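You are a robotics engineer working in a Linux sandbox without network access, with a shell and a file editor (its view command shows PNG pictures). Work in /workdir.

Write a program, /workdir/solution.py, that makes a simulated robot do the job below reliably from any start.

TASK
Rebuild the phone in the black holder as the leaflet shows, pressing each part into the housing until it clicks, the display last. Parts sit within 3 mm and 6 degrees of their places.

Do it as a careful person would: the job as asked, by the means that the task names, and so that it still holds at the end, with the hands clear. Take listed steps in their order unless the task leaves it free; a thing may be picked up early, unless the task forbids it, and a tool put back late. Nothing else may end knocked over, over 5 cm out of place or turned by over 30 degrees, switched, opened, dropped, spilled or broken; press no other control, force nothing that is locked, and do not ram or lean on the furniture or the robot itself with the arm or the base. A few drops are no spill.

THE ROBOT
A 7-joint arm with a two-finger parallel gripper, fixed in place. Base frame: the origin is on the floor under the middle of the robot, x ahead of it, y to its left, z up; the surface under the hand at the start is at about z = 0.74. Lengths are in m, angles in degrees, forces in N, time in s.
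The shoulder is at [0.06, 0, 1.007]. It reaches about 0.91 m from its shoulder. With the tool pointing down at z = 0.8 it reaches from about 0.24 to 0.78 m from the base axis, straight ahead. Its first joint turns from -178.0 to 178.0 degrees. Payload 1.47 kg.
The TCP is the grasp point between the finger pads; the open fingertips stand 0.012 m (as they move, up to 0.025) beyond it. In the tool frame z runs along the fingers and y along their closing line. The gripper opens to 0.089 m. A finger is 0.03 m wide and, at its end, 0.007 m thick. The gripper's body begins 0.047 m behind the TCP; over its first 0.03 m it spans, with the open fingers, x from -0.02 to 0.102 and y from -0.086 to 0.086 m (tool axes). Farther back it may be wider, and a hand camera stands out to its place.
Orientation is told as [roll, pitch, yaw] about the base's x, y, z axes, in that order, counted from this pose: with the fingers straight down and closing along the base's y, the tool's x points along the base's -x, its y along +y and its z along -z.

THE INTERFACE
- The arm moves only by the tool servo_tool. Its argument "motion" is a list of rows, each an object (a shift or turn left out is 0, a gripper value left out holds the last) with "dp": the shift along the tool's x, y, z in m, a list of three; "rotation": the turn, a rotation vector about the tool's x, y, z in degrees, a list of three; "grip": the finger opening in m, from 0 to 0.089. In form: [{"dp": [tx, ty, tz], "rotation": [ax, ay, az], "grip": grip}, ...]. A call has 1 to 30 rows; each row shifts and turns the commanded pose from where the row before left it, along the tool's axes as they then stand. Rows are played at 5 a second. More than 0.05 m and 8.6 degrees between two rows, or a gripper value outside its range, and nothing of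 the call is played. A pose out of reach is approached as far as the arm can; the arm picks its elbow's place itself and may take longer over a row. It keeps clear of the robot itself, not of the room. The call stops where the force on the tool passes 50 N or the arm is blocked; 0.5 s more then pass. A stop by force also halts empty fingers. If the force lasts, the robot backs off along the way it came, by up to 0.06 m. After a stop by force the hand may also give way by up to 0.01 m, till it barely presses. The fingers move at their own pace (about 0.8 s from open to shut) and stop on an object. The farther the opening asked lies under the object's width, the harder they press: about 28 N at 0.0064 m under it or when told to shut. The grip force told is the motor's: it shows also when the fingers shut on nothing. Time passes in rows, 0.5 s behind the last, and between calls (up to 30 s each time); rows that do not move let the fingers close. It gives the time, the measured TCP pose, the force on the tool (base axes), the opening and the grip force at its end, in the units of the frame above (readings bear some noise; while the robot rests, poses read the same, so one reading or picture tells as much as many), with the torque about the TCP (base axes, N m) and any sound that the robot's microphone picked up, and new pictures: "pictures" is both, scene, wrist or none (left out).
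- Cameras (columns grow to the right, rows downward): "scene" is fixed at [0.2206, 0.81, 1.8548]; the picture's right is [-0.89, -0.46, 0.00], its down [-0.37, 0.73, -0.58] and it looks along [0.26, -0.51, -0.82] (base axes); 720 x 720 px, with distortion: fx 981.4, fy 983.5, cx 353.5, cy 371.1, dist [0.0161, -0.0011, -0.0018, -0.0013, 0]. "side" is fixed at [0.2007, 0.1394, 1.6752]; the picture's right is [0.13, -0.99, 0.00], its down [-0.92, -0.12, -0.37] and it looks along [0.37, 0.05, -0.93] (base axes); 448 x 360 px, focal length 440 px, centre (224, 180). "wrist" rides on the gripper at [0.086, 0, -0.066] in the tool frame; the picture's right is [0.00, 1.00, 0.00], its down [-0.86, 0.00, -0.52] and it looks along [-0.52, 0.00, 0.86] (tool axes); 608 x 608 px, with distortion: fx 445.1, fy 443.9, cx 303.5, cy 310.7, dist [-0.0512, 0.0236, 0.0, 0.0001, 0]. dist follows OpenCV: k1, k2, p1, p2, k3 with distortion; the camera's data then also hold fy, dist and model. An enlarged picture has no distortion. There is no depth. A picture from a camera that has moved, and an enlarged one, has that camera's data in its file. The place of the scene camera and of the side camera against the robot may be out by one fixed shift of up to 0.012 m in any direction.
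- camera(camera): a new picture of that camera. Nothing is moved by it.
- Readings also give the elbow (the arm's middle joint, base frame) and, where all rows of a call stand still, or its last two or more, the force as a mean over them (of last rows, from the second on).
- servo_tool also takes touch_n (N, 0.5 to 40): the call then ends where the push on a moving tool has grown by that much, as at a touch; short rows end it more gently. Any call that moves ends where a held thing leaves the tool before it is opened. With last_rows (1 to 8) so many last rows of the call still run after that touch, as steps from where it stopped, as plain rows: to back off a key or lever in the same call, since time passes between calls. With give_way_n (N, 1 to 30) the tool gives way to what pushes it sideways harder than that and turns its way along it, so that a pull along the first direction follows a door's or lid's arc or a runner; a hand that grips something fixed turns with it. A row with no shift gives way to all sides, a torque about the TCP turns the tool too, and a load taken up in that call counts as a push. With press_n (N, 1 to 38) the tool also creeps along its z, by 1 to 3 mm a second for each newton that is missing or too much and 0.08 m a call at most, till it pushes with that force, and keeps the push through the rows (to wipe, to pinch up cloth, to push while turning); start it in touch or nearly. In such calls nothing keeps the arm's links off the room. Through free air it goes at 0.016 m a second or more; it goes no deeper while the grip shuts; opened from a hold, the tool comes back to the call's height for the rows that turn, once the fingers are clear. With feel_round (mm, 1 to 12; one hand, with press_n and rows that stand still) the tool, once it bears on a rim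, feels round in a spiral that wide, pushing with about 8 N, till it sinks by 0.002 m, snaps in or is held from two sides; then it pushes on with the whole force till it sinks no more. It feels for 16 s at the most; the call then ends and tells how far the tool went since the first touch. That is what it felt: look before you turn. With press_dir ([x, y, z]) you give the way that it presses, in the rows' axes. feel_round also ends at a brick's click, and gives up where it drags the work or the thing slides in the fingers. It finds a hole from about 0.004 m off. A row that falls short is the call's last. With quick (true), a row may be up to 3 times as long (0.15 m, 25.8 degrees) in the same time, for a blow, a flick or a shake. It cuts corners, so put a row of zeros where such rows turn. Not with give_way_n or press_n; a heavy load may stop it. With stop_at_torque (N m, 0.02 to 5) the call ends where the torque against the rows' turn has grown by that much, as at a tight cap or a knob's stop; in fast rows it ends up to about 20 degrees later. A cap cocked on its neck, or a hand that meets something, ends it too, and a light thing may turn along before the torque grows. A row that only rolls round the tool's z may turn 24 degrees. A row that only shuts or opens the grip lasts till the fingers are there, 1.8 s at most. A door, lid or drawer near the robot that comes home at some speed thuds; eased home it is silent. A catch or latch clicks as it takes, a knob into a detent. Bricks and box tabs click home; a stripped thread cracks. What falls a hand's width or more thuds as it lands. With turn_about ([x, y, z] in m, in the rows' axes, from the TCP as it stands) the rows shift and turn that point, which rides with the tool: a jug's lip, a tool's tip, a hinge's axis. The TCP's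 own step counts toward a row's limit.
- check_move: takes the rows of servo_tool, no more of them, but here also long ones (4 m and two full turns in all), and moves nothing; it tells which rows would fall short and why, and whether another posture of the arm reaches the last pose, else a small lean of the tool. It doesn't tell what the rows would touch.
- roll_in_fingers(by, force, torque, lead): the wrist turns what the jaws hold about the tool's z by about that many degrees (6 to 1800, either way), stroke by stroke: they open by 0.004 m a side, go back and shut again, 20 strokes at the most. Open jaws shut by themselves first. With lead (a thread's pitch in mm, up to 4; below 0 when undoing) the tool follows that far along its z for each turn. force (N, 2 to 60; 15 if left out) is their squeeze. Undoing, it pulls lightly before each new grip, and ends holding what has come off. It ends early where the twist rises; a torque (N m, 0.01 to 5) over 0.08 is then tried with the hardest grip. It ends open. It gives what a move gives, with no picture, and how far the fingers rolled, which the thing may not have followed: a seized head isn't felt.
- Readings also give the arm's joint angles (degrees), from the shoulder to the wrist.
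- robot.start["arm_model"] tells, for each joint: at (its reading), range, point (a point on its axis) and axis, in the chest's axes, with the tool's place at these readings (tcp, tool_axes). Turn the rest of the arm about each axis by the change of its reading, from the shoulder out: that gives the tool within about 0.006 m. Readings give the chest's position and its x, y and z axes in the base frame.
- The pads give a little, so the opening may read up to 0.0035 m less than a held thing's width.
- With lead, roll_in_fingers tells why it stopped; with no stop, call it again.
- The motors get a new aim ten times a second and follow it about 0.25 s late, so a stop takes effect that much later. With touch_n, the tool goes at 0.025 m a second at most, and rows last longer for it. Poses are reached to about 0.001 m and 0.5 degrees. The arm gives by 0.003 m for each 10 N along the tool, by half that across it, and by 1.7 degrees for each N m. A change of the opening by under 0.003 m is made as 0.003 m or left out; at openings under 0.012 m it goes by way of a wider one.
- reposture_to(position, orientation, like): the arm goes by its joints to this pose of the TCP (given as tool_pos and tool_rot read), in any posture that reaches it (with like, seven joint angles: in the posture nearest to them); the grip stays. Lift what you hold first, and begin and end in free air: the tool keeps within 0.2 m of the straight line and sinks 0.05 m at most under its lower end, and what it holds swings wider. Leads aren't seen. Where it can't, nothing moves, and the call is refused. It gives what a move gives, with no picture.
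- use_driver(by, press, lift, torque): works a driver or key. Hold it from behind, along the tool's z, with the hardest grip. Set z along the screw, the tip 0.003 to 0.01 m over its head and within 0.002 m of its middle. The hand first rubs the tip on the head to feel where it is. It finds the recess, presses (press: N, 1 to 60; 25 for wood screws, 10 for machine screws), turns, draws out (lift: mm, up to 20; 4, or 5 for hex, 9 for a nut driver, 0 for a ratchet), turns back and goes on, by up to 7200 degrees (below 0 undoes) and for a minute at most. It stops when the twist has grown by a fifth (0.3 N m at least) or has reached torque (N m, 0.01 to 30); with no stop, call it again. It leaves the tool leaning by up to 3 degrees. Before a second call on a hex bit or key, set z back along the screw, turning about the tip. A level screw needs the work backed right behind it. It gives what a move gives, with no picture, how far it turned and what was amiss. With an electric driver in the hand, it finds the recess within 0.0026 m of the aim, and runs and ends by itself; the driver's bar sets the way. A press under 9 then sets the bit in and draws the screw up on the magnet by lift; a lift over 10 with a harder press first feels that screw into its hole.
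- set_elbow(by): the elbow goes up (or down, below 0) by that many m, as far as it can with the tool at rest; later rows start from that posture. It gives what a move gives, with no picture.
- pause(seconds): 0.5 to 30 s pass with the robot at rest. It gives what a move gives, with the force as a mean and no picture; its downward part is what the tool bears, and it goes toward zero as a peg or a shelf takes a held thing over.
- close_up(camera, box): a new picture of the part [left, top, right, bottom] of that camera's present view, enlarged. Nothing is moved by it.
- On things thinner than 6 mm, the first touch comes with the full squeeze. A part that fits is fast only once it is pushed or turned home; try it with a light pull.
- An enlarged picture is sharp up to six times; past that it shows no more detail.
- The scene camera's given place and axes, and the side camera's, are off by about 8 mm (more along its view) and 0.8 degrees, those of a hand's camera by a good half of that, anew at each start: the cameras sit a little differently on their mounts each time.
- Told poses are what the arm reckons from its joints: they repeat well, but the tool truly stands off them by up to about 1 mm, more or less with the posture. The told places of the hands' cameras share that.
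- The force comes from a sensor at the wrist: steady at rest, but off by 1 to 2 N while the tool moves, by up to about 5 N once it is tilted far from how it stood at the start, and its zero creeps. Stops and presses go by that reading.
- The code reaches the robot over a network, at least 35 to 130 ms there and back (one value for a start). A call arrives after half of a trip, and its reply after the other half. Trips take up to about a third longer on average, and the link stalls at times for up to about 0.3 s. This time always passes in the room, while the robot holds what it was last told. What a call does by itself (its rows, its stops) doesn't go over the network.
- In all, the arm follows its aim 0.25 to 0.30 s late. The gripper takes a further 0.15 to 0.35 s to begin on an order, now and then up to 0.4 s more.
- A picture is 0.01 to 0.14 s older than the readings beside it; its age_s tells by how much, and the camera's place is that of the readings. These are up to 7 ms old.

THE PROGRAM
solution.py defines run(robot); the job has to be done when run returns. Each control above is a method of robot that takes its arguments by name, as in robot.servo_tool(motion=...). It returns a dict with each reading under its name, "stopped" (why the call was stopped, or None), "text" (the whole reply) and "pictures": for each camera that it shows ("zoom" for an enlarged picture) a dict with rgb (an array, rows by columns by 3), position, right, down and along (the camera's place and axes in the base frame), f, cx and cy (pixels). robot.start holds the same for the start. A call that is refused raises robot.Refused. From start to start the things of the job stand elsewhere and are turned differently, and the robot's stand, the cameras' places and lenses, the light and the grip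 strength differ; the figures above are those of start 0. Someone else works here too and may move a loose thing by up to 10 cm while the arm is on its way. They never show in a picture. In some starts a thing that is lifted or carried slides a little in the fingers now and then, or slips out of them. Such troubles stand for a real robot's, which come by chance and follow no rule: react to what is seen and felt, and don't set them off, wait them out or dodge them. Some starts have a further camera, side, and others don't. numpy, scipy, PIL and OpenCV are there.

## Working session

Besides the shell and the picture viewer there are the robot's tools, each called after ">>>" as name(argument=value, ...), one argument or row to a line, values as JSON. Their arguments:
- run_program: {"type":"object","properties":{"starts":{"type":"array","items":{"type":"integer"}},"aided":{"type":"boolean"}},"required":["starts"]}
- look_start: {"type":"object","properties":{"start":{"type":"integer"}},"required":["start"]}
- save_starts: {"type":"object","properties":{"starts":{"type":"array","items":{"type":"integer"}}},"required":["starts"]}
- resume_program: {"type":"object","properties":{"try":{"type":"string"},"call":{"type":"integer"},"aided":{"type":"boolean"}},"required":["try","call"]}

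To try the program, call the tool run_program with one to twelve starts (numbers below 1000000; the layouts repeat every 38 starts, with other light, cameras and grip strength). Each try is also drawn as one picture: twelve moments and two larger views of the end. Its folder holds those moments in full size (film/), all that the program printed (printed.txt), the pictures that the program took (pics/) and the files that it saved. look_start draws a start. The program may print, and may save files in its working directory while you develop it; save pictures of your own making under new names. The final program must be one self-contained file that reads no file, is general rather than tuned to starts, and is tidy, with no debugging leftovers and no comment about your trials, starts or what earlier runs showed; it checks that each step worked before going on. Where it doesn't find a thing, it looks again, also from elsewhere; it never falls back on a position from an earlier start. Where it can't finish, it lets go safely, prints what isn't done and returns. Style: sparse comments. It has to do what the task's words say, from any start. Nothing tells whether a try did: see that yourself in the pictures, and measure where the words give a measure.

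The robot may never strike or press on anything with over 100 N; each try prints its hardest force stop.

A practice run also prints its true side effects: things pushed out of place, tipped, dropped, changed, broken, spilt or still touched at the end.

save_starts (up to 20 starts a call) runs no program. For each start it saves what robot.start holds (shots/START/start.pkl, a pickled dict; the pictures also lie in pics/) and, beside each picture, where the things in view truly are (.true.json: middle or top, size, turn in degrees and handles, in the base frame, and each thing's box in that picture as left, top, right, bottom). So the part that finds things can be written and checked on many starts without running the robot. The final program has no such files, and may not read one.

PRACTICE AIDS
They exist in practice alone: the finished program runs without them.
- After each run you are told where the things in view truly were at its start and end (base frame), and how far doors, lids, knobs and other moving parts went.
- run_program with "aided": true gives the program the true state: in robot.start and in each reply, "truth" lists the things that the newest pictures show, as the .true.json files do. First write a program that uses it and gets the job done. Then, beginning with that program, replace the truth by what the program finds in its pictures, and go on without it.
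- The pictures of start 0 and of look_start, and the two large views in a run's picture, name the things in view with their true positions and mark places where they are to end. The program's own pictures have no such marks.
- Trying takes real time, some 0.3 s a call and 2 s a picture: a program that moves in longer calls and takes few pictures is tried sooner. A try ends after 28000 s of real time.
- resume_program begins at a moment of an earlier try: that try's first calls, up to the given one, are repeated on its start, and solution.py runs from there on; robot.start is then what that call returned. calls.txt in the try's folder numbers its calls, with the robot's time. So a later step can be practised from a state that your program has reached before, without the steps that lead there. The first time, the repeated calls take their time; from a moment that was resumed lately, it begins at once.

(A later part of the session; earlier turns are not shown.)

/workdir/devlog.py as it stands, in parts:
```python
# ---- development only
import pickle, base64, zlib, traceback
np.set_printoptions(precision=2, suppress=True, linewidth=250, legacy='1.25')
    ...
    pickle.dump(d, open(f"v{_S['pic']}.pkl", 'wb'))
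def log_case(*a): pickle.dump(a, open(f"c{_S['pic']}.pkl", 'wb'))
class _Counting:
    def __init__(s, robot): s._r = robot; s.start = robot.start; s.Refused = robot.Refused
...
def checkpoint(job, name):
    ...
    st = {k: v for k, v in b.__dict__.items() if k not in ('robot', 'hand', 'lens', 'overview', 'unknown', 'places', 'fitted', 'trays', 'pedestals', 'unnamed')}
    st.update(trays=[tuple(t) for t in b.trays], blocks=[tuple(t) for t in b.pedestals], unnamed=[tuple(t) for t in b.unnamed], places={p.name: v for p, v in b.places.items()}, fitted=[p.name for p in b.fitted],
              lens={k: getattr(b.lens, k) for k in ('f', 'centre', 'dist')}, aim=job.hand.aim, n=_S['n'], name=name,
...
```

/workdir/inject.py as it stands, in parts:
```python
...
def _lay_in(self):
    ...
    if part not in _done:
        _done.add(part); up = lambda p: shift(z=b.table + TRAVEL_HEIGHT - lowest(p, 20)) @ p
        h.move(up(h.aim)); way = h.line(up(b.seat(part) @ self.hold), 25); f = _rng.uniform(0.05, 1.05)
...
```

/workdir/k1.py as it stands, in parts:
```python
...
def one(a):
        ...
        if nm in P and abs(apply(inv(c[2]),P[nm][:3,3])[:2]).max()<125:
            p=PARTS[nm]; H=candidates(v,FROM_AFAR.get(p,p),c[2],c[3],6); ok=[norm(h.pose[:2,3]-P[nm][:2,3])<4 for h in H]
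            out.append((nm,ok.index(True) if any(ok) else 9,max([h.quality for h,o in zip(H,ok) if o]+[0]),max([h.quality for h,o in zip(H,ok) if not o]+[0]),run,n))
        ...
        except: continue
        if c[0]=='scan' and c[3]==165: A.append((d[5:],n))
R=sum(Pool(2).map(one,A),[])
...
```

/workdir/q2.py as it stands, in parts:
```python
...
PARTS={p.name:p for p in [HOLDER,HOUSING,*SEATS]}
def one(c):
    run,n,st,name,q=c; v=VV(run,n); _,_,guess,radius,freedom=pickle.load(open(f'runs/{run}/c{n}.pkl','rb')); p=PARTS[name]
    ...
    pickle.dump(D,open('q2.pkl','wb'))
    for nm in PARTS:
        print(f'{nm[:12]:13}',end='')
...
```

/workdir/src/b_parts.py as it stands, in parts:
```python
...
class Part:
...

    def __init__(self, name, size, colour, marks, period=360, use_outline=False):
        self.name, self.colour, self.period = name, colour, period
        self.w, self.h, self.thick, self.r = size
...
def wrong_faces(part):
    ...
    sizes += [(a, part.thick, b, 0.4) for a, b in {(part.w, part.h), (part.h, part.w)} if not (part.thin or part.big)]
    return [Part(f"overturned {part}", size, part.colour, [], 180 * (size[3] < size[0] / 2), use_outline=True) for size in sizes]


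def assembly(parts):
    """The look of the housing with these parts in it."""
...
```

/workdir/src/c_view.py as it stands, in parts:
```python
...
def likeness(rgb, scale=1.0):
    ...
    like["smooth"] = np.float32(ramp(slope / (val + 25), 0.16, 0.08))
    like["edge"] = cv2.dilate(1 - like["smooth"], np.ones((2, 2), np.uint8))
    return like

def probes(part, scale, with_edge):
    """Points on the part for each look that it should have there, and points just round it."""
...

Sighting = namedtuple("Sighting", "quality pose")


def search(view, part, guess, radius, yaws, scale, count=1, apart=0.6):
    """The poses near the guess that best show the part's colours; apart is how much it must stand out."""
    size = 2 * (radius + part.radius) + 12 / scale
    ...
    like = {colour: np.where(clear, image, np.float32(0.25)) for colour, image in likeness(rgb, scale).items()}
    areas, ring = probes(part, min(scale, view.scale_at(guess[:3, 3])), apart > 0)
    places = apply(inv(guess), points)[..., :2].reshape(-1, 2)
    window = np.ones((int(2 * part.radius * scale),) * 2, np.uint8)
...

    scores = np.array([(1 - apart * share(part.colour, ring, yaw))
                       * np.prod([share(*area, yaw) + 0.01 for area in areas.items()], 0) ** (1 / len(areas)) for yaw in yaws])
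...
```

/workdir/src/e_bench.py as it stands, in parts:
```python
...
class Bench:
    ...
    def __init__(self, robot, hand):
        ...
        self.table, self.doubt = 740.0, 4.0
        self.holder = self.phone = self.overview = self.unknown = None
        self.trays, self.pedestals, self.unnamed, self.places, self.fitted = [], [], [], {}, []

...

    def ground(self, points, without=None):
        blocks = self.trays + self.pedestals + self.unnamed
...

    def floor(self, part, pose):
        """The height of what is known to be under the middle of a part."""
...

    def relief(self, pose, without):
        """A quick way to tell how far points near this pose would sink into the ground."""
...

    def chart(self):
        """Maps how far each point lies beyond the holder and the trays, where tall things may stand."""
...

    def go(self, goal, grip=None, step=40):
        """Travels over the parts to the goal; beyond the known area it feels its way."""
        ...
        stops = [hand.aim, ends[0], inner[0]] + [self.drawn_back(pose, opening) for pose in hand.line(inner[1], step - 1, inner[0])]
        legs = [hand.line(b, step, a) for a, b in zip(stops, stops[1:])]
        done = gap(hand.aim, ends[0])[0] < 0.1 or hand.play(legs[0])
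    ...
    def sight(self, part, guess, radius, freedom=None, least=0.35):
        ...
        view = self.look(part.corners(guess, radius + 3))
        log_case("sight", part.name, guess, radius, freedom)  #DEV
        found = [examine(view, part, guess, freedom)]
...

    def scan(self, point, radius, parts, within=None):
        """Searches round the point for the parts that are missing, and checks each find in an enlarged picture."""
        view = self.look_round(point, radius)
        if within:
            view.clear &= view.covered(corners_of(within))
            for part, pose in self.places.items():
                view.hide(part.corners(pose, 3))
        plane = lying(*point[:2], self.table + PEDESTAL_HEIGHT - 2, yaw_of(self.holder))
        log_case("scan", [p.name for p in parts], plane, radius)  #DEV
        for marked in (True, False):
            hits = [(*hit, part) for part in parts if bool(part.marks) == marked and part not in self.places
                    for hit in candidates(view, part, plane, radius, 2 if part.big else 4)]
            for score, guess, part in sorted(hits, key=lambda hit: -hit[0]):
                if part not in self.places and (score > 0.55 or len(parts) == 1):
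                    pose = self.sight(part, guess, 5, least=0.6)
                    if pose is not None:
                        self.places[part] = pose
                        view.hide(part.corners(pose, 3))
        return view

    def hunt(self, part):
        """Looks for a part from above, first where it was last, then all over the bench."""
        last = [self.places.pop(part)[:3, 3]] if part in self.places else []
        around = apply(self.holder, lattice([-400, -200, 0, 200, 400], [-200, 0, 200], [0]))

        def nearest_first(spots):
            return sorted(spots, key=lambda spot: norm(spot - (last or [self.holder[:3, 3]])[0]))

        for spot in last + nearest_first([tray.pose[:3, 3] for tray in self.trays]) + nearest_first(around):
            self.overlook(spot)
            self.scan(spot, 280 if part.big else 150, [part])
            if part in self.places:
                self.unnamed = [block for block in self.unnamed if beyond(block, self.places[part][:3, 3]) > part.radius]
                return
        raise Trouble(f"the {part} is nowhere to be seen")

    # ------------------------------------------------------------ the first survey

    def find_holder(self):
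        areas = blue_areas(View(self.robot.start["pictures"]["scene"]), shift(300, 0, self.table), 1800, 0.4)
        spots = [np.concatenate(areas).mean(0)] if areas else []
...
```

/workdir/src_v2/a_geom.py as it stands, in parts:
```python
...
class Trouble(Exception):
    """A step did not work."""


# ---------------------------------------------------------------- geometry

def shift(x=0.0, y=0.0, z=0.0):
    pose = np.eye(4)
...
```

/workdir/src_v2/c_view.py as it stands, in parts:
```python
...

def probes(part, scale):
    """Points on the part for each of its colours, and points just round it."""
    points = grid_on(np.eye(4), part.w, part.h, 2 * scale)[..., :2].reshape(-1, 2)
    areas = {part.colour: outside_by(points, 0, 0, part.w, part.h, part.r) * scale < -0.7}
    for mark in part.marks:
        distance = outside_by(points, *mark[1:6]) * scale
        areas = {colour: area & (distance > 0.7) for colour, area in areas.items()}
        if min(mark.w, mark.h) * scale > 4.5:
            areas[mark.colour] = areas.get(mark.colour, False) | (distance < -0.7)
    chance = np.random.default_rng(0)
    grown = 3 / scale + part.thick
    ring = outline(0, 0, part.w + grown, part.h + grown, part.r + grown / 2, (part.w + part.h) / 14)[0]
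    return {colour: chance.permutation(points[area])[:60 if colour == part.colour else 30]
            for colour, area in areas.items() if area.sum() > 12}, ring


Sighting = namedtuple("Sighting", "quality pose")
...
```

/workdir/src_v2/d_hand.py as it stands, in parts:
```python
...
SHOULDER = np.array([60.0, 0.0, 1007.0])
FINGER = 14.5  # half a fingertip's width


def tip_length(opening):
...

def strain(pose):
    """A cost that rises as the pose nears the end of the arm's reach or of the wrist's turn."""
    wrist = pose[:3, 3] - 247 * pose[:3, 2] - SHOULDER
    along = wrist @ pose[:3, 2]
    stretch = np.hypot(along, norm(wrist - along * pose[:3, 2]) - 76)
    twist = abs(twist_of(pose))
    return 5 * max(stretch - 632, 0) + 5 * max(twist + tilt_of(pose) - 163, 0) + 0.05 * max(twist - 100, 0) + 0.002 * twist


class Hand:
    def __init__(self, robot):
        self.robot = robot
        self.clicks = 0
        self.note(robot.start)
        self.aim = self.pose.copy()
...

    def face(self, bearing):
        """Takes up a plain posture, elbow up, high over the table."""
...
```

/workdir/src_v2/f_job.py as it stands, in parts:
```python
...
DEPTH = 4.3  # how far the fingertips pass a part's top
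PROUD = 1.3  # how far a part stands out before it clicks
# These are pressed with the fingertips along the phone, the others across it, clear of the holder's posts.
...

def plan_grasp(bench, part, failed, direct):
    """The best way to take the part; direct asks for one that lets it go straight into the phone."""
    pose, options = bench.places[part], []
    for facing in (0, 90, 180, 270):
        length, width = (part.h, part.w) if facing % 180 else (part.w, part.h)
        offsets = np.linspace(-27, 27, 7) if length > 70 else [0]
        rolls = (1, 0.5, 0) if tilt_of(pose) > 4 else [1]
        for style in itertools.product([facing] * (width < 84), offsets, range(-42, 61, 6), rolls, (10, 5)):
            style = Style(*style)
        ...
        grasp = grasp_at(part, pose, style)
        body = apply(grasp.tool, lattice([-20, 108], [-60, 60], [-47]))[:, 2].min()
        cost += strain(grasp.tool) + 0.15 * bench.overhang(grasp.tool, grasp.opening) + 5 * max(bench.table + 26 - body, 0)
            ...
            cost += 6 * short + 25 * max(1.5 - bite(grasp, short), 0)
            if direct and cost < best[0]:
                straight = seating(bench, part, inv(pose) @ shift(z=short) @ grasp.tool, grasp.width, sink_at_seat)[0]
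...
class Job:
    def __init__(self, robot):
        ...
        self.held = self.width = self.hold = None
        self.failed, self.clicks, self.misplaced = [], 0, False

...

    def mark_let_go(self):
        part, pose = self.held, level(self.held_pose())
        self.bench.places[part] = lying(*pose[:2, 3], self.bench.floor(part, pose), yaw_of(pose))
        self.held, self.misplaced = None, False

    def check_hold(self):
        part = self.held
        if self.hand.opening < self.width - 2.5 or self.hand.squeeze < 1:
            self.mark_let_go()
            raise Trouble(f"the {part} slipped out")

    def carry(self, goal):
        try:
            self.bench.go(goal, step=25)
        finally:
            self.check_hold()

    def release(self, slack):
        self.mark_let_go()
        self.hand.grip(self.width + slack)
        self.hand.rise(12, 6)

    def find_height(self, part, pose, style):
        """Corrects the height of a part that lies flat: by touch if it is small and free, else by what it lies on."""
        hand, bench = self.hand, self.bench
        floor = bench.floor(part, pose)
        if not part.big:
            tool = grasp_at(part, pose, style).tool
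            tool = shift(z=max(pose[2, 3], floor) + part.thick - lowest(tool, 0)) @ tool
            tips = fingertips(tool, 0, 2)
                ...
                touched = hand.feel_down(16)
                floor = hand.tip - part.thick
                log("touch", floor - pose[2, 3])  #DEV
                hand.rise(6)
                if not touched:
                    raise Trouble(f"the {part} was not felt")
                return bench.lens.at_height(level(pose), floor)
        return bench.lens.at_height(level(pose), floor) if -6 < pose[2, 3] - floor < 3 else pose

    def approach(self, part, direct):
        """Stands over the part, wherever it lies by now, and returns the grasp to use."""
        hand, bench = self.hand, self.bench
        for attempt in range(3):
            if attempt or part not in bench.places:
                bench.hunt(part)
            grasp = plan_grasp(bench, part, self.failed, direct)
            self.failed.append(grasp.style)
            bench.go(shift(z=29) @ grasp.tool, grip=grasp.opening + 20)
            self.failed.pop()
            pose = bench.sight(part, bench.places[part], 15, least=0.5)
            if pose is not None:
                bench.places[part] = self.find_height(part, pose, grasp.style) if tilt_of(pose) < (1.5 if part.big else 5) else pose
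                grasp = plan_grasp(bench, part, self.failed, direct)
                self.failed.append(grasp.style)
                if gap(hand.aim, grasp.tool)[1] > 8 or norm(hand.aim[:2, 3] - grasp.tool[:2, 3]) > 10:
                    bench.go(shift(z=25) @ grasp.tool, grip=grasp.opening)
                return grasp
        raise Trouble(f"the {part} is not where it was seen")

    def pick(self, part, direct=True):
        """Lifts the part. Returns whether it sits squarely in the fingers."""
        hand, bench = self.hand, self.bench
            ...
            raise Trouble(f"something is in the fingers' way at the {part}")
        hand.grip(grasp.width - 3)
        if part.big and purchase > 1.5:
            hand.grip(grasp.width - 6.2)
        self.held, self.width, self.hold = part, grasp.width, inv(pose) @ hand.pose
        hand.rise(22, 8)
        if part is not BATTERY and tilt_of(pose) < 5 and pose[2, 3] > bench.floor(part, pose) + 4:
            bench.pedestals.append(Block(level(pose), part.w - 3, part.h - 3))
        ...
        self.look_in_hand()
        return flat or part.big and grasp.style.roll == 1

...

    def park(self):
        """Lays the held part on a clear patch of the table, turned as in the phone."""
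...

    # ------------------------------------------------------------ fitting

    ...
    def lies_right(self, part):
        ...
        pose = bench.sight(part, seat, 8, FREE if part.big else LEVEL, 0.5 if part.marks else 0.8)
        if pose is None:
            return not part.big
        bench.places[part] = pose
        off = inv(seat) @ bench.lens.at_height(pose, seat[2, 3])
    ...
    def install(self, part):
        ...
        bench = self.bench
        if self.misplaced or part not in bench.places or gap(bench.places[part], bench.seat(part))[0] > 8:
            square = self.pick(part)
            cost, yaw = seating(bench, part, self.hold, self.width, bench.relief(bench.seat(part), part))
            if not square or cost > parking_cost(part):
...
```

```bash
cd /workdir && python lg.py 022_start8 . display | tail -n +12 | head -12 | cut -c1-140; python q5.py 022_start8 144 145 146 027_start1 322
```

```text
[793 c626 p149] sight display [[0.1 [0.93 -0.81 -4.27 2.58 -0.07 -2.53]] [0.1 [0.93 -0.77 -4.38 2.62 -0.12 -2.53]]]
[793 c627 p150] sight display [[0.09 [-1.18 3.29 3.34 4.08 -3.23 -1.69]] [0.07 [-1.95 -1.5 -0.59 5.96 2.25 -2.03]]]
[798 c631 p152] sight display [[0.08 [1.9 -3.94 -5.67 -0.15 0.03 -0.09]] [0.08 [1.9 -3.94 -5.67 -0.15 0.03 -0.09]]]
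[798 c632 p153] sight display [[0.06 [-3.71 -0.99 -2.85 -4.42 -2.22 3.99]] [0.13 [-2.11 4.81 2.97 -3.16 3.99 6.54]]]
[802 c636 p155] sight display [[0.06 [-0.77 -0.21 -1.22 -2.78 0.05 -0.57]] [0.06 [-1.53 -1.05 2.93 1.35 0.93 0.18]]]
[802 c637 p156] sight display [[0.05 [-1.29 -1.46 3.17 6.33 4.22 1.0]] [0.04 [-0.46 4.1 1.71 1.96 -5.41 -2.23]]]
[807 c641 p158] sight display [[0.08 [1.92 -2.39 -1.72 1.07 -0.9 0.18]] [0.08 [1.92 -2.39 -1.72 1.07 -0.9 0.18]]]
[807 c642 p159] sight display [[0.07 [-0.39 -1.03 2.3 5.47 2.96 -2.55]] [0.07 [4.79 -3.13 1.88 -7.67 -6.09 -81.65]]]
[813 c646 p161] sight display [[0.06 [-0.25 1.64 1.34 0.9 -3.21 -0.21]] [0.06 [-0.25 1.64 1.34 0.9 -3.21 -0.21]]]
[813 c647 p162] sight display [[0.03 [0.02 1.28 -0.52 -3.78 1.16 -2.88]] [0.04 [1.08 -1.58 -0.16 -1.48 2.3 -8.27]]]
[818 c651 p164] sight display [[0.11 [2.01 1.11 -6.61 -5.28 -6.41 -3.59]] [0.11 [2.04 1.08 -6.77 -5.01 -6.14 -3.54]]]
[818 c652 p165] sight display [[0.05 [1.02 0.86 0.61 6.59 3.27 4.39]] [0.07 [-0.8 -7.92 1.66 -0.24 -0.93 -0.18]]]
022_start8 144 display 0.21 [  0.84  15.14  22.9   10.12 -19.83  -5.23]
022_start8 146 display 0.06 [  0.6    2.23  -2.45  -5.86 -16.92  -0.42]
027_start1 322 display 0.67 [ 1.23 -0.58  4.5  -4.39  6.87  1.06]
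```

View /workdir/m.png

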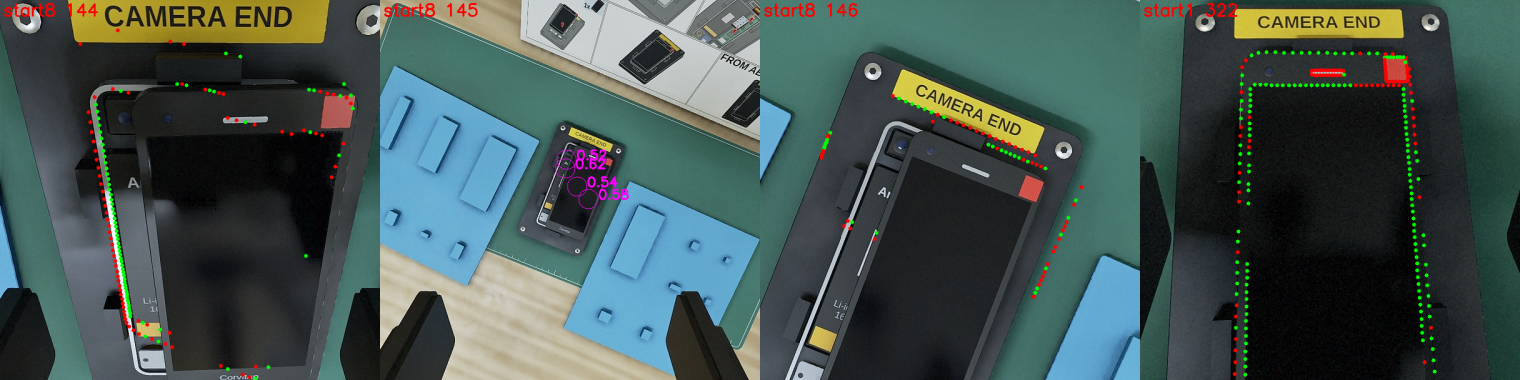

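```bash
cd /workdir && python - <<'E'
from ed import *
cut('def probes(part','Sighting = ','''def probes(part, scale):
    """Points on the part for each look that it should have there."""
    points = grid_on(np.eye(4), part.w, part.h, 2 * scale)[..., :2].reshape(-1, 2)
    inside = -outside_by(points, 0, 0, part.w, part.h, part.r)
    areas = {part.colour: inside * scale > 0.7, "smooth": (inside > 1.6) & (not part.marks)}
    for mark in part.marks:
        distance = outside_by(points, *mark[1:6]) * scale
        areas = {colour: area & (distance > 0.7) for colour, area in areas.items()}
        if min(mark.w, mark.h) * scale > 4.5:
            areas[mark.colour] = areas.get(mark.colour, False) | (distance < -0.7)
    chance = np.random.default_rng(0)
    return {colour: chance.permutation(points[area])[:60 if colour == part.colour else 30]
            for colour, area in areas.items() if area.sum() > 12}


''')
rep('''count=1, apart=0.6):
    """The poses near the guess that best show the part's colours; apart is how much it must stand out."""''','''count=1, apart=0.6):
    """The poses near the guess that best show the part's colours; apart is how much its outline counts."""''')
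rep('''    areas, ring = probes(part, min(scale, view.scale_at(guess[:3, 3])), apart > 0)
''','''    areas = probes(part, min(scale, view.scale_at(guess[:3, 3])))
    rim = outline(0, 0, part.w, part.h, part.r, (part.w + part.h) / 16)[0]
''')
rep("share(part.colour, ring, yaw)",'share("edgeless", rim, yaw)')
rep('''like["edge"] = cv2.dilate(1 - like["smooth"],''','''like["edgeless"] = cv2.erode(like["smooth"],''')
p=open('k1.py').read().replace("c[3]==165","c[3] in (165,310)").replace("<125","<(125 if c[3]<200 else 200)").replace("[:2,3])<4 for","[:2,3])<(7 if p.big else 4) and (p.period<360 or abs(wrap(yaw_of(h.pose)-yaw_of(P[nm])))<12) for")
open('k1.py','w').write(p)
E
time python k1.py; python - <<'E'
from q2 import *
import glob
for run,n in (('022_start8',145),('022_start8',148),('022_start8',151),('027_start1',307)):
    c=pickle.load(open(f'runs/{run}/c{n}.pkl','rb')); v=VV(run,n); H=ST(run,'survey')['holder']
    if c[0]=='scan': print(run,n,[(round(float(h.quality),2),to_vector(inv(H)@h.pose)[[0,1,5]].round().tolist()) for h in candidates(v,DISPLAY,c[2],c[3],3)])
o=[]
for d in sorted(glob.glob('runs/02[2367]*')):
    run=d[5:]; v=VV(run,1,False); H=ST(run,'survey')['holder']; h=candidates(v,HOLDER,lying(*H[:2,3]+33,740,0),280,2); g=gap(h[0].pose,H); o.append([h[0].quality,h[-1].quality*(len(h)>1),*g])
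print(np.min(o,0),np.median(o,0),np.max(o,0))
E
```

```text
housing          25 rank 0.0 true 0.84/0.94 false 0.61/0.68 ('023_start21', 8)
main board       24 rank 0.0 true 0.54/0.83 false 0.42/0.50 ('022_start14', 8)
battery          25 rank 9.0 true 0.00/0.93 false 0.44/1.01 ('022_start4', 8)
selfie camera    25 rank 0.0 true 0.87/0.92 false 0.64/0.71 ('023_start22', 22)
earpiece         25 rank 0.0 true 0.96/0.99 false 0.90/0.95 ('023_start25', 22)
main camera      25 rank 0.0 true 0.74/0.89 false 0.00/0.26 ('022_start33', 20)
vibration motor  25 rank 0.0 true 0.74/0.84 false 0.00/0.48 ('023_start35', 21)
charging module  25 rank 0.0 true 0.79/0.92 false 0.39/0.43 ('023_start26', 21)
loudspeaker      25 rank 0.0 true 0.90/0.95 false 0.53/0.76 ('022_start33', 20)
display link     24 rank 0.0 true 0.36/0.95 false 0.00/0.55 ('022_start7', 14)
shield can       25 rank 1.0 true 0.96/1.01 false 0.96/1.01 ('023_start20', 14)
motor bracket    25 rank 9.0 true 0.00/1.00 false 0.87/0.97 ('023_start26', 14)
link cover       23 rank 2.0 true 1.01/1.01 false 0.98/1.01 ('023_start27', 14)
display          23 rank 0.0 true 0.93/0.97 false 0.43/0.57 ('023_start35', 19)
022_start8 145 [(0.96, [15.0, 0.0, -0.0]), (0.65, [5.0, 8.0, -15.0]), (0.46, [-17.0, 30.0, -45.0])]
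022_start8 148 [(0.94, [12.0, 1.0, 2.0]), (0.65, [-1.0, 11.0, -20.0]), (0.53, [22.0, 1.0, 20.0])]
022_start8 151 [(0.93, [17.0, 3.0, -0.0]), (0.71, [6.0, 11.0, -20.0]), (0.51, [-14.0, 32.0, -45.0])]
027_start1 307 [(0.93, [47.0, 14.0, -0.0]), (0.7, [36.0, 20.0, -20.0]), (0.51, [11.0, 50.0, -55.0])]
[0.59 0.32 1.39 0.  ] [0.67 0.37 4.68 0.11] [ 0.77  0.48 10.78  5.18]
real	1m40.521s
user	3m12.054s
sys	0m2.678s
```

```bash
cd /workdir && python - <<'E'
from ed import *
# ---- arm
cut('def strain(pose):','class Hand:','''def strain(pose):
    """A cost that rises toward the ends of the arm's reach and of the wrist's turn, and toward a straight wrist."""
    axis = pose[:3, 2]
    wrist = pose[:3, 3] - 247 * axis - SHOULDER
    across = wrist - wrist @ axis * axis
    wrist -= 76 * across / max(norm(across), 1)
    stretch, twist = norm(wrist), abs(twist_of(pose))
    dip = 0.22 + np.arccos(min((stretch ** 2 + 351 ** 2 - 298 ** 2) / (702 * stretch), 1)) - np.arcsin(wrist[2] / stretch)
    bend = -axis @ np.r_[np.sin(dip) * wrist[:2] / norm(wrist[:2]), np.cos(dip)]
    return (5 * max(stretch - 632, 0) + 150 * max(0.25 - bend, 0)
            + 5 * max(twist + tilt_of(pose) - 163, 0) + 0.05 * max(twist - 100, 0) + 0.002 * twist)


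''')
rep('''    def face(self, bearing):''','''    def untangle(self):
        if abs(self.joints[2]) > 75 or abs(self.joints[4]) > 110:
            self.rise(max(SHOULDER[2] - 60 - self.aim[2, 3], 0), 40)
            self.face(azimuth(self.pose[:3, 3]))

    def face(self, bearing):''')
# ---- bench
cut('    def ground(self','    def floor(','''    def blocks(self, without=None):
        blocks = self.trays + self.pedestals + self.unnamed
        blocks += [block_of(part, pose) for part, pose in self.places.items() if part is not without]
        blocks += [block_of(part, self.seat(part)) for part in self.fitted]
        for pose, shape in ((self.holder, HOLDER_SHAPE), (self.phone, HOUSING_SHAPE)):
            blocks += [Block(pose @ shift(x, y, z), w, h) for x, y, z, w, h in shape if pose is not None]
        return blocks

    def ground(self, points, without=None):
        return np.max([np.where(beyond(block, points) < 0.5, block.pose[2, 3], self.table) for block in self.blocks(without)], 0)

''')
rep('''    def relief(self''','''    def could_lie(self, part, pose):
        """Whether a part that seems to be at this pose is neither sunk in nor afloat."""
        floor, doubt = self.floor(part, pose), 4 + norm(pose[:3, 3] - self.lens.pose[:3, 3]) / 100
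        return part.big or floor - doubt < pose[2, 3] < max(floor, self.table + PEDESTAL_HEIGHT) + doubt + 4

    def relief(self''')
cut('    def go(self, goal','        legs = [','''    def go(self, goal, grip=None, load=None):
        """Travels over the parts to the goal, slowly and low with a load (its corners); beyond the known area it feels its way."""
        hand = self.hand
        opening = max(hand.opening, grip or 0)
        if load is None:
            hand.untangle()
            step, height, load = 40, self.table + TRAVEL_HEIGHT, [(0, 0, tip_length(20))]
        else:
            step, height = 25, max(block.pose[2, 3] for block in self.blocks()) + 7

        def raised(pose):
            low = min(lowest(pose, hand.opening), apply(pose, load)[:, 2].min())
            return shift(z=max(height + min(self.overhang(pose, opening), 30) - low, 0)) @ pose

        ends = [raised(hand.aim), raised(goal)]
        inner = [self.drawn_back(pose, opening) for pose in ends]
        stops = [hand.aim, ends[0], inner[0]] + [raised(self.drawn_back(pose, opening)) for pose in hand.line(inner[1], step - 1, inner[0])]
''')
cut('    def scan(self','    # ------------------------------------------------------------ the first survey','''    def scan(self, point, radius, parts, within=None):
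        """Searches round the point for the parts that are missing, and checks each find in an enlarged picture."""
        view = self.look_round(point, radius)
        if within:
            view.clear &= view.covered(corners_of(within))
            for part, pose in self.places.items():
                view.hide(part.corners(pose, 3))
        for part, pose in self.finds(view, point, radius, parts, 0.5):
            self.places[part] = pose
            view.hide(part.corners(pose, 3))
        return view

    def finds(self, view, point, radius, parts, least):
        plane = lying(*point[:2], self.table + PEDESTAL_HEIGHT - 2, yaw_of(self.holder))
        log_case("scan", [p.name for p in parts], plane, radius)  #DEV
        hits = [(*hit, part) for part in parts if part not in self.places
                for hit in candidates(view, FROM_AFAR.get(part, part), plane, radius, 2 if part.big else 6)]
        for score, guess, part in sorted(hits, key=lambda hit: -hit[0]):
            look = FROM_AFAR.get(part, part)
            if part not in self.places and score > least:
                pose = self.sight(look, guess, 5, least=0.6 if look.marks else 0.75)
                if pose is not None and self.could_lie(part, pose):
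                    yield part, pose

    def lose(self, part):
        self.hint = self.places.pop(part)[:3, 3]

    def locate(self, part):
        """Returns the part, or its wrong face if it has turned over. A missing one is sought all over the bench."""
        faces = WRONG_FACES[part]
        for face in [part, *faces]:
            if face in self.places:
                return face
        first = [tray.pose[:3, 3] for tray in self.trays] if self.hint is None else [self.hint]
        around = apply(self.holder, lattice([-400, -200, 0, 200, 400], [-200, 0, 200], [0]))
        for spot in first + sorted(around, key=lambda spot: norm(spot - [*first, self.holder[:3, 3]][0])):
            self.overlook(spot)
            radius = 280 if part.big else 150
            view = self.look_round(spot, radius)
            for face, pose in itertools.chain(self.finds(view, spot, radius, [part], 0.25), self.finds(view, spot, radius, faces, 0.7)):
                # A plain face is easily mistaken, so each find is tried only once.
                if face is part or all(norm(pose[:2, 3] - point) > 2.5 for point in self.tried):
                    self.places[face] = pose
                    self.tried.append(pose[:2, 3])
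                    self.unnamed = [block for block in self.unnamed if beyond(block, pose[:3, 3]) > face.radius]
                    log("found", face, face.thick, to_vector(pose))  #DEV
                    return face
        self.tried = []
        raise Lost(f"the {part} is nowhere to be seen")

''')
rep("self.holder = self.phone = self.overview = self.unknown = None","self.holder = self.phone = self.overview = self.unknown = self.hint = None")
rep("self.trays, self.pedestals, self.unnamed, self.places, self.fitted = [], [], [], {}, []","self.trays, self.pedestals, self.unnamed, self.tried, self.fitted, self.places = [], [], [], [], [], {}")
rep('''def assembly(parts):''','''WRONG_FACES = {part: wrong_faces(part) for part in [HOUSING, *SEATS]}


def assembly(parts):''')
rep('''    """A step did not work."""
''','''    """A step did not work."""


class Lost(Trouble):
    """A search of the whole bench found nothing."""
''')
# ---- grasps
cut('def plan_grasp(','        rolls = ','''def plan_grasp(bench, part, failed, direct):
    """The best way to take the part; direct asks for one that needs no new grip to fit it or to turn it over."""
    pose, options = bench.places[part], []
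    overturned = part not in WRONG_FACES
    for facing in (0, 90, 180, 270):
        length, width = (part.h, part.w) if facing % 180 else (part.w, part.h)
        offsets = np.linspace(-27, 27, 7) if length > 70 else [min(4 - length / 2, 0) if overturned and part.period else 0]
''')
rep("range(-42, 61, 6)","range(-42, STEEP + 1, 6)")
rep('''            if direct and cost < best[0]:''','''            if overturned:
                cost += 2 * parking_cost(part) * (style.pitch < STEEP or part.big and grasp.width < 70)
            elif direct and cost < best[0]:''')
rep('''PROUD = 1.3''','''STEEP = 60  # the greatest pitch
PROUD = 1.3''')
# ---- job
rep("self.failed, self.clicks, self.misplaced = [], 0, False","self.failed, self.clicks, self.misplaced = [], 0, False")
cut('    def mark_let_go(self):','    def find_height(','''    def mark_let_go(self):
        part, pose = self.held, level(self.held_pose())
        self.bench.places[part] = lying(*pose[:2, 3], self.bench.floor(part, pose), yaw_of(pose))
        self.held, self.misplaced = None, False

    def check_hold(self):
        part = self.held
        if self.hand.opening < self.width - 2.5 or self.hand.squeeze < 1:
            self.mark_let_go()
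            if not self.at_seat(part, 3):
                self.bench.lose(part)
            raise Trouble(f"the {part} slipped out")

    def at_seat(self, part, within):
        bench = self.bench
        return part in WRONG_FACES and norm(bench.places[part][:2, 3] - bench.seat(part)[:2, 3]) < within

    def carry(self, goal):
        try:
            self.bench.go(goal, load=self.held.corners(inv(self.hold)))
        finally:
            self.check_hold()

    def release(self, slack):
        self.mark_let_go()
        self.hand.grip(self.width + slack)
        self.hand.rise(12, 6)

''')
rep('''                floor = hand.tip - part.thick
                log("touch", floor - pose[2, 3])  #DEV
                hand.rise(6)
                if not touched:
                    raise Trouble(f"the {part} was not felt")
                return bench.lens.at_height(level(pose), floor)''','''                felt = hand.tip - part.thick
                log("touch", felt - pose[2, 3], felt - floor)  #DEV
                hand.rise(6)
                return bench.lens.at_height(level(pose), felt) if touched and felt > floor - 3 else None''')
rep('''by touch if it is small and free, else by what it lies on."""''','''by touch if it is small and free (None if it isn't felt), else by what it lies on."""''')
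cut('    def approach(self','    def pick(','''    def approach(self, part, direct):
        """Stands over the part, checks that it is still there, and returns the grasp to use."""
        hand, bench = self.hand, self.bench
        grasp = plan_grasp(bench, part, self.failed, direct)
        self.failed.append(grasp.style)
        bench.go(shift(z=29) @ grasp.tool, grip=grasp.opening + 20)
        pose = bench.sight(part, bench.places[part], 15, least=0.5)
        if pose is not None and tilt_of(pose) < (1.5 if part.big else 5):
            pose = self.find_height(part, pose, grasp.style)
        if pose is None or not bench.could_lie(part, pose):
            bench.lose(part)
            raise Trouble(f"the {part} is not where it was seen")
        bench.places[part] = pose
        grasp = plan_grasp(bench, part, self.failed[:-1], direct)
        self.failed[-1] = grasp.style
        if gap(hand.aim, grasp.tool)[1] > 8 or norm(hand.aim[:2, 3] - grasp.tool[:2, 3]) > 10:
            bench.go(shift(z=25) @ grasp.tool, grip=grasp.opening)
        return grasp

''')
rep('''"""Lifts the part. Returns whether it sits squarely in the fingers."""''','''"""Lifts the part. Returns the pitch of the grasp and whether the part sits squarely in the fingers."""''')
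rep("return flat or part.big and grasp.style.roll == 1","return grasp.style.pitch, flat or part.big and grasp.style.roll == 1")
rep('''        hand.grip(grasp.width - 3)
''','''        if purchase < 1.5:
            hand.play([shift(z=-1) @ hand.aim] * 2)
        hand.grip(grasp.width - 3)
''')
rep("hand.rise(22, 8)","hand.rise(15, 6)")
rep("if part is not BATTERY and tilt_of(pose) < 5","if part in WRONG_FACES and part is not BATTERY and tilt_of(pose) < 5")
cut('    def park(self):','    # ------------------------------------------------------------ fitting','''    def lay_aside(self, attitude):
        """Sets the held part down on a clear patch of the table, tilted by attitude and if possible turned as in the phone."""
        hand, bench, part = self.hand, self.bench, self.held
        hold = attitude @ self.hold
        hold = shift(z=-min(part.corners(attitude)[:, 2].min(), lowest(hold, self.width))) @ hold
        spot = bench.clear_patch(max(part.radius + 5, 55))
        goals = {yaw: lying(*spot, yaw_of(bench.holder) + yaw) @ hold for yaw in range(-180, 180, 15)}

        def cost(yaw):
            body = apply(goals[yaw], BODY)
            return strain(goals[yaw]) + (yaw / 60) ** 2 + 5 * max((bench.ground(body) + 8 - body[:, 2]).max(), 0)

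        self.carry(shift(z=22) @ goals[min(goals, key=cost)])
        touched = hand.feel_down(28, 3)
        self.check_hold()
        if not touched:
            raise Trouble(f"there was nothing to lay the {part} on")
        pose = self.held_pose()
        self.release(6)
        return pose

    def park(self):
        # The fingers are to be level, even if the part is not square in them.
        closing = self.hold[:3, 1]
        self.lay_aside(turn(*np.degrees(np.cross(closing, closing * [1, 1, 0]))))

    def turn_over(self):
        """Gives the held part a quarter turn, sets it down, and tips it on if it then stands on an edge."""
        hand, bench, part = self.hand, self.bench, self.held
        corners = part.corners(self.lay_aside(turn(*-90 * self.hold[:3, 1])))
        bench.lose(part)
        height = np.ptp(corners[:, 2])
        if height > 8:
            frame = lying(*corners.mean(0)[:2], bench.table + height - 2.5 + tip_length(0), heading(hand.pose[:3, 0]))
            tool = min((frame @ lying(-18, 0, 0, yaw) @ turn(x=180) for yaw in (-90, 90)), key=strain)
            bench.go(tool, grip=0)
            hand.move(shift(*(10 + 0.8 * height) * frame[:3, 0]) @ tool, 3, touch_n=4)
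            hand.rise(10)

''')
rep("body = apply(grasp.tool, lattice([-20, 108], [-60, 60], [-47]))[:, 2].min()","body = apply(grasp.tool, BODY)[:, 2].min()")
rep('''FINGER = 14.5  # half a fingertip's width
''','''FINGER = 14.5  # half a fingertip's width
BODY = lattice([-20, 108], range(-60, 61, 10), [-47])  # the lower edges of the gripper's body
''')
rep('''    def chart(self):''','''    def clear_patch(self, radius):
        options = []
        for spot in apply(self.holder, lattice(range(-160, 161, 20), range(-260, -79, 20), [0])):
            rgb, clear, points = from_above(self.overview, shift(*spot), 2 * radius, 2 * radius, 0.3)
            near = norm(points - spot) < radius
            cost = rgb[near].std(0).mean() + 30 * (1 - clear[near].mean()) + 20 * (self.ground(points[near]).max() - self.table)
            cost += 0.1 * norm(spot - self.holder[:3, 3]) + 0.1 * max(420 - norm(spot[:2] - SHOULDER[:2]), 0)
            options.append((cost, tuple(spot)))
        return min(options)[1]

    def chart(self):''')
cut('''        if self.misplaced or part not in bench.places or gap(''','''            cost, yaw = seating(bench, part, self.hold''','''        face = bench.locate(part)
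        if face is not part:
            if self.pick(face)[0] == STEEP and (self.width > 70 or not face.big):
                self.turn_over()
            else:
                self.park()
            return False
        if self.misplaced or not self.at_seat(part, 8):
            square = self.pick(part)[1]
''')
rep('''        if pose is None:
            return not part.big
''','''        if pose is None and part.big:
            bench.lose(part)
        if pose is None:
            return not part.big
''')
rep('''        if BATTERY not in bench.places:
            bench.hunt(BATTERY)
''','''        battery = bench.locate(BATTERY)
''')
rep('''if part is not BATTERY]
        points = grid_on(bench.places[BATTERY], BATTERY.w, BATTERY.h, 0.25)''','''if part is not battery]
        points = grid_on(bench.places[battery], battery.w, battery.h, 0.25)''')
rep("self.pick(BATTERY, direct=False)","self.pick(battery, direct=False)")
cut('    def persist(self','    def rebuild(','''    def persist(self, step, *args):
        self.failed, self.clicks, self.misplaced, self.bench.hint = [], self.hand.clicks, False, None
        patience = 20
        while patience > 0:
            patience -= 1
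            try:
                if step(*args):
                    return
            except (Trouble, self.robot.Refused) as trouble:
                print(f"Trying again: {trouble}.")
                log("TROUBLE", trouble)  #DEV
                if "nowhere" in str(trouble) and patience < 15: raise  #DEV
                patience -= 5 * isinstance(trouble, Lost)
                self.let_go()
        raise Trouble("a step kept failing")

''')
p=open('inject.py').read()
p=p.replace("b.table + TRAVEL_HEIGHT - lowest(p, 20)","b.table + 28 - lowest(p, h.opening)")
open('inject.py','w').write(p)
rep("def log_case(*a): pickle.dump(a, open(f\"c{_S['pic']}.pkl\", 'wb'))","def log_case(*a):\n    if not os.path.exists(f\"c{_S['pic']}.pkl\"): pickle.dump(a, open(f\"c{_S['pic']}.pkl\", 'wb'))")
rep("import pickle, base64, zlib, traceback","import pickle, base64, zlib, traceback, os")
rep('log_case("sight", part.name, guess, radius, freedom)','log_case("sight", (part.name, part.w, part.thick, len(part.marks)), guess, radius, freedom)')
rep("places={p.name: v for p, v in b.places.items()}","places={p.name: v for p, v in b.places.items() if p.name in _ALL}")
p=open('q2.py').read()
p=p.replace("def one(c):","PARTS.update({(p.name,p.w,p.thick,len(p.marks)):p for p in [*PARTS.values(),*FROM_AFAR.values(),*sum(WRONG_FACES.values(),[])]})\ndef one(c):").replace("for nm in PARTS:","for nm in list(PARTS)[:15]:")
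open('q2.py','w').write(p)
E
python q2.py first,second,hand
```

```text
holder       
housing      |first q0.92/0.94 d0.5/0.8 t1|second q0.82/0.89 d0.2/0.5 t0|hand q0.79/0.83 d0.4/0.8 t1
main board   |first q0.60/0.78 d0.5/1.3 t3|second q0.68/0.82 d0.3/3.2 t0|hand q0.61/0.77 d0.5/1.2 t1
battery      |first q0.54/0.95 d0.6/3.6 t5|second q0.81/0.95 d0.2/0.5 t1|hand q0.76/0.96 d0.5/1.6 t1
selfie camer |first q0.63/0.73 d0.7/1.3 t0|second q0.59/0.77 d0.2/0.5 t0|hand q0.38/0.54 d0.6/1.7 t0
earpiece     |first q0.73/1.00 d0.6/1.5 t0|second q0.41/0.92 d0.2/0.4 t0|hand q0.35/0.51 d0.4/1.0 t0
main camera  |first q0.98/1.00 d0.6/1.4 t0|second q0.99/1.00 d0.2/0.5 t0|hand q0.63/0.93 d0.6/1.4 t0
vibration mo |first q0.75/1.00 d0.9/1.6 t0|second q1.00/1.00 d0.2/0.3 t0|hand q0.48/0.89 d0.5/1.3 t0
charging mod |first q0.89/0.98 d0.8/2.1 t0|second q0.76/0.96 d0.3/0.4 t0|hand q0.63/0.88 d0.5/1.4 t0
loudspeaker  |first q0.66/1.00 d1.1/2.8 t0|second q0.77/0.95 d0.2/0.5 t0|hand q0.68/0.92 d0.4/1.2 t0
display link |first q1.00/1.00 d0.5/1.6 t0|second q0.68/0.98 d0.2/0.3 t0|hand q0.55/0.60 d0.9/2.3 t0
shield can   |first q0.87/1.00 d0.7/1.9 t0|second q1.00/1.00 d0.2/0.5 t0|hand q0.74/0.95 d0.8/2.1 t7
motor bracke |first q0.83/0.94 d0.6/2.0 t0|second q0.82/0.91 d0.3/0.4 t0|hand q0.75/0.83 d1.3/3.4 t8
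link cover   |first q0.78/0.97 d0.6/1.4 t0|second q0.79/0.90 d0.2/0.3 t0|hand q0.50/0.91 d0.9/1.2 t9
display      |first q0.76/0.83 d0.6/3.2 t11|second q0.75/0.84 d0.2/1.2 t5|hand q0.74/0.82 d0.6/1.0 t4
```

```bash
cd /workdir && python - <<'E'
from ed import *
rep("period=360, use_outline=False):\n        self.name, self.colour, self.period = name, colour, period","period=360, use_outline=False, overturned=False):\n        self.name, self.colour, self.period, self.overturned = name, colour, period, overturned")
rep('''    return [Part(f"overturned {part}", size, part.colour, [], 180 * (size[3] < size[0] / 2), use_outline=True) for size in sizes]''','''    return [Part(f"overturned {part}", size, part.colour, [], 180 * (size[3] < size[0] / 2), use_outline=True, overturned=True)
            for size in sizes]''')
rep("& (not part.marks)}","& part.overturned}")
rep("    overturned = part not in WRONG_FACES\n","")
rep("if overturned and part.period","if part.overturned and part.period")
rep("            if overturned:","            if part.overturned:")
rep("return part in WRONG_FACES and norm","return not part.overturned and norm")
rep("if part in WRONG_FACES and part is not BATTERY","if not part.overturned and part is not BATTERY")
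rep("least=0.6 if look.marks else 0.75","least=0.75 if look.overturned else 0.6")
import pickle
D=pickle.load(open('q2.pkl','rb'))
for k,v in D.items():
    for r,c in v:
        if r[3]>3.5: print(c,[round(float(x),1) for x in r])
E
python build.py exp=inject.py
```

```text
('023_start22', 29, 'first', 'battery', 0.96) [1.0, 0.9, 1.8, 5.1]
('022_start33', 118, 'hand', 'shield can', 0.34) [1.0, 0.7, 1.3, 6.6]
('022_start14', 126, 'hand', 'motor bracket', 0.43) [0.8, 3.4, -1.9, 8.4]
('022_start16', 127, 'hand', 'motor bracket', 0.66) [0.9, 0.6, 2.1, 6.0]
('022_start33', 126, 'hand', 'motor bracket', 0.49) [0.9, 2.2, 4.6, 4.3]
('026_start0', 112, 'hand', 'motor bracket', 0.89) [0.8, 2.2, 2.8, 4.9]
('022_start14', 134, 'hand', 'link cover', 0.51) [0.9, 1.2, 2.4, 9.0]
('022_start33', 144, 'hand', 'link cover', 0.56) [0.8, 0.6, 2.6, 7.9]
('023_start21', 134, 'hand', 'link cover', 0.77) [0.9, 1.0, 0.7, 3.9]
('023_start28', 141, 'hand', 'link cover', 0.7) [1.0, 1.0, 1.5, 7.2]
('026_start0', 119, 'hand', 'link cover', 0.95) [0.9, 0.9, 1.8, 3.8]
('023_start22', 144, 'first', 'display', 0.71) [0.8, 3.2, 6.0, 11.4]
('023_start22', 145, 'first', 'display', 0.7) [0.9, 1.6, 1.8, 5.2]
('023_start22', 146, 'second', 'display', 0.66) [0.8, 1.2, 3.5, 4.8]
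('023_start22', 147, 'hand', 'display', 0.64) [0.8, 0.9, 2.7, 4.0]
```

>>> run_program(
  starts=[6,9],
)

```text
start 6: the program ran to its end; ended at 1552 s after 1163 calls; force stops 0; side effects: none; picture: runs/028_start6/film.png
truly, at the start (base frame, m): phone housing middle [0.622, 0.38, 0.755], turned -71.0 degrees; main board middle [0.581, 0.53, 0.754], turned -71.0 degrees; flat battery middle [0.433, 0.53, 0.75], turned -133.0 degrees; main camera middle [0.655, -0.04, 0.754], turned -93.0 degrees; earpiece middle [0.586, -0.029, 0.754], turned -103.0 degrees; selfie camera middle [0.646, -0.095, 0.754], turned -104.0 degrees; loudspeaker middle [0.515, 0.063, 0.754], turned -94.0 degrees; charging module middle [0.503, -0.006, 0.754], turned -105.0 degrees; vibration motor middle [0.577, -0.083, 0.754], turned -99.0 degrees; shield can middle [0.505, 0.334, 0.753], turned -69.0 degrees; display link middle [0.489, 0.386, 0.753], turned -78.0 degrees; link cover middle [0.473, 0.439, 0.752], turned -70.0 degrees; motor bracket middle [0.456, 0.496, 0.752], turned -75.0 degrees; display panel middle [0.638, 0.045, 0.752], turned -101.0 degrees; large parts board middle [0.557, 0.439, 0.746], turned -73.0 degrees; phone clip middle [0.516, 0.638, 0.788], turned -90.0 degrees
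truly, at the end (base frame, m): phone housing middle [0.61, 0.19, 0.757], turned -90.0 degrees; main board middle [0.613, 0.173, 0.758], turned -90.0 degrees; flat battery middle [0.613, 0.202, 0.758], turned -90.0 degrees; main camera middle [0.664, 0.171, 0.758], turned 90.0 degrees; earpiece middle [0.665, 0.191, 0.758], turned -90.0 degrees; selfie camera middle [0.665, 0.211, 0.758], turned 88.0 degrees; loudspeaker middle [0.559, 0.173, 0.758], turned -90.0 degrees; charging module middle [0.559, 0.194, 0.758], turned -91.0 degrees; shield can middle [0.605, 0.173, 0.76], turned 89.0 degrees; display link middle [0.641, 0.172, 0.759], turned -89.0 degrees; link cover middle [0.641, 0.172, 0.761], turned -90.0 degrees; motor bracket middle [0.559, 0.201, 0.76], turned 90.0 degrees; display panel middle [0.61, 0.19, 0.762], turned -90.0 degrees; small parts board middle [0.584, -0.009, 0.746], turned -99.0 degrees; phone leaflet middle [0.856, 0.248, 0.873], turned -87.0 degrees; large parts board middle [0.557, 0.439, 0.746], turned -73.0 degrees

start 9: the program ran to its end; ended at 2189 s after 1693 calls; force stops 0; side effects: none; picture: runs/028_start9/film.png
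truly, at the start (base frame, m): phone housing middle [0.711, 0.354, 0.755], turned -79.0 degrees; main board middle [0.692, 0.507, 0.754], turned -79.0 degrees; flat battery middle [0.548, 0.417, 0.751], turned -98.0 degrees; main camera middle [0.706, -0.042, 0.754], turned -89.0 degrees; earpiece middle [0.636, -0.036, 0.754], turned -99.0 degrees; selfie camera middle [0.701, -0.097, 0.754], turned -100.0 degrees; loudspeaker middle [0.558, 0.051, 0.754], turned -90.0 degrees; charging module middle [0.552, -0.019, 0.754], turned -101.0 degrees; vibration motor middle [0.632, -0.091, 0.754], turned -95.0 degrees; shield can middle [0.589, 0.324, 0.753], turned -77.0 degrees; display link middle [0.581, 0.379, 0.753], turned -86.0 degrees; link cover middle [0.573, 0.433, 0.753], turned -80.0 degrees; motor bracket middle [0.563, 0.492, 0.752], turned -85.0 degrees; display panel middle [0.683, 0.042, 0.752], turned -97.0 degrees; small parts board middle [0.633, -0.016, 0.746], turned -95.0 degrees
truly, at the end (base frame, m): phone housing middle [0.66, 0.19, 0.757], turned -90.0 degrees; main board middle [0.662, 0.172, 0.758], turned -90.0 degrees; flat battery middle [0.662, 0.201, 0.758], turned -90.0 degrees; main camera middle [0.713, 0.17, 0.758], turned 180.0 degrees; earpiece middle [0.715, 0.191, 0.758], turned -90.0 degrees; loudspeaker middle [0.608, 0.173, 0.758], turned -89.0 degrees; charging module middle [0.608, 0.194, 0.758], turned -90.0 degrees; shield can middle [0.654, 0.172, 0.76], turned 90.0 degrees; display link middle [0.671, 0.229, 0.755], turned -90.0 degrees; link cover middle [0.69, 0.172, 0.761], turned 90.0 degrees; motor bracket middle [0.608, 0.201, 0.76], turned 90.0 degrees; display panel middle [0.66, 0.19, 0.762], turned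 -90.0 degrees; small parts board middle [0.633, -0.016, 0.746], turned -95.0 degrees; phone leaflet middle [0.919, 0.136, 0.873], turned -91.0 degrees; large parts board middle [0.655, 0.421, 0.746], turned -81.0 degrees
FAILED (display link,)
```

```bash
cd /workdir && cat > sm.py <<'E'
import sys,re,glob
# one line per part that had more than the injected trouble
for d in sorted(glob.glob(f'runs/{sys.argv[1]}*')):
    cur='start'; S={cur:[]}
    for l in open(d+'/log.txt'):
        m=re.match(r'\[\d+ c\d+ p(\d+)\] (.*)',l)
        if not m: continue
        p,w=m.groups()
        if w.startswith('====='): cur=w[6:]; S[cur]=[]
        elif w.startswith('INJECT'): S[cur].append('INJ')
        elif w.startswith('found over'): S[cur].append(p+':back'+re.search(r' ([\d.]+) \[',w)[1])
        elif w.startswith(('TROUBLE','FAILED','CRASH')):
            t=w.replace('TROUBLE ','').replace(cur,'').replace('overturned','o')
            t=re.sub(r'\s+',' ',re.sub(r'\b(the|is|it|was|out|something|in)\b','',t)).strip()[:24]
            if not (S[cur][-1:]==['INJ'] and t=='slipped'): S[cur].append(p+':'+t)
            else: S[cur][-1]='inj'
    for k,v in S.items():
        if v and v!=['inj']: print(d[9:],k,'|',', '.join(v))
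E
python sm.py 028
```

```text
start6 housing | inj, 40:misplaced
start6 main board | inj, 51:misplaced
start6 battery | inj, 64:misplaced
start6 selfie camera | inj, 79:not where seen
start6 main camera | inj, 105:misplaced, 106:not where seen
start6 loudspeaker | inj, 147:fingers' way at
start6 motor bracket | inj, 187:misplaced, 188:not where seen, 195:fingers' way at
start6 link cover | inj, 206:misplaced, 207:not where seen, 211:slipped, 215:fingers' way at
start9 loudspeaker | inj, 119:misplaced
start9 display link | inj, 137:back2, 139:fingers' way at o, 141:fingers' way at o, 143:fingers' way at o, 145:o slipped, 149:fingers' way at, 151:fingers' way at, 153:fingers' way at, 155:fingers' way at, 156:not where seen, 160:fingers' way at, 162:fingers' way at, 164:fingers' way at, 166:fingers' way at, 168:fingers' way at, 170:fingers' way at, 172:fingers' way at, 174:fingers' way at, 176:fingers' way at, 178:fingers' way at, 178:FAILED a step kept faili
start9 shield can | inj, 189:back2.6, 191:fingers' way at o
start9 motor bracket | inj, 219:misplaced, 220:not where seen, 245:not where seen, 269:not where seen, 293:not where seen, 318:not where seen, 342:not where seen, 369:not where seen, 393:not where seen, 418:not where seen
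start9 link cover | inj, 461:slipped
```

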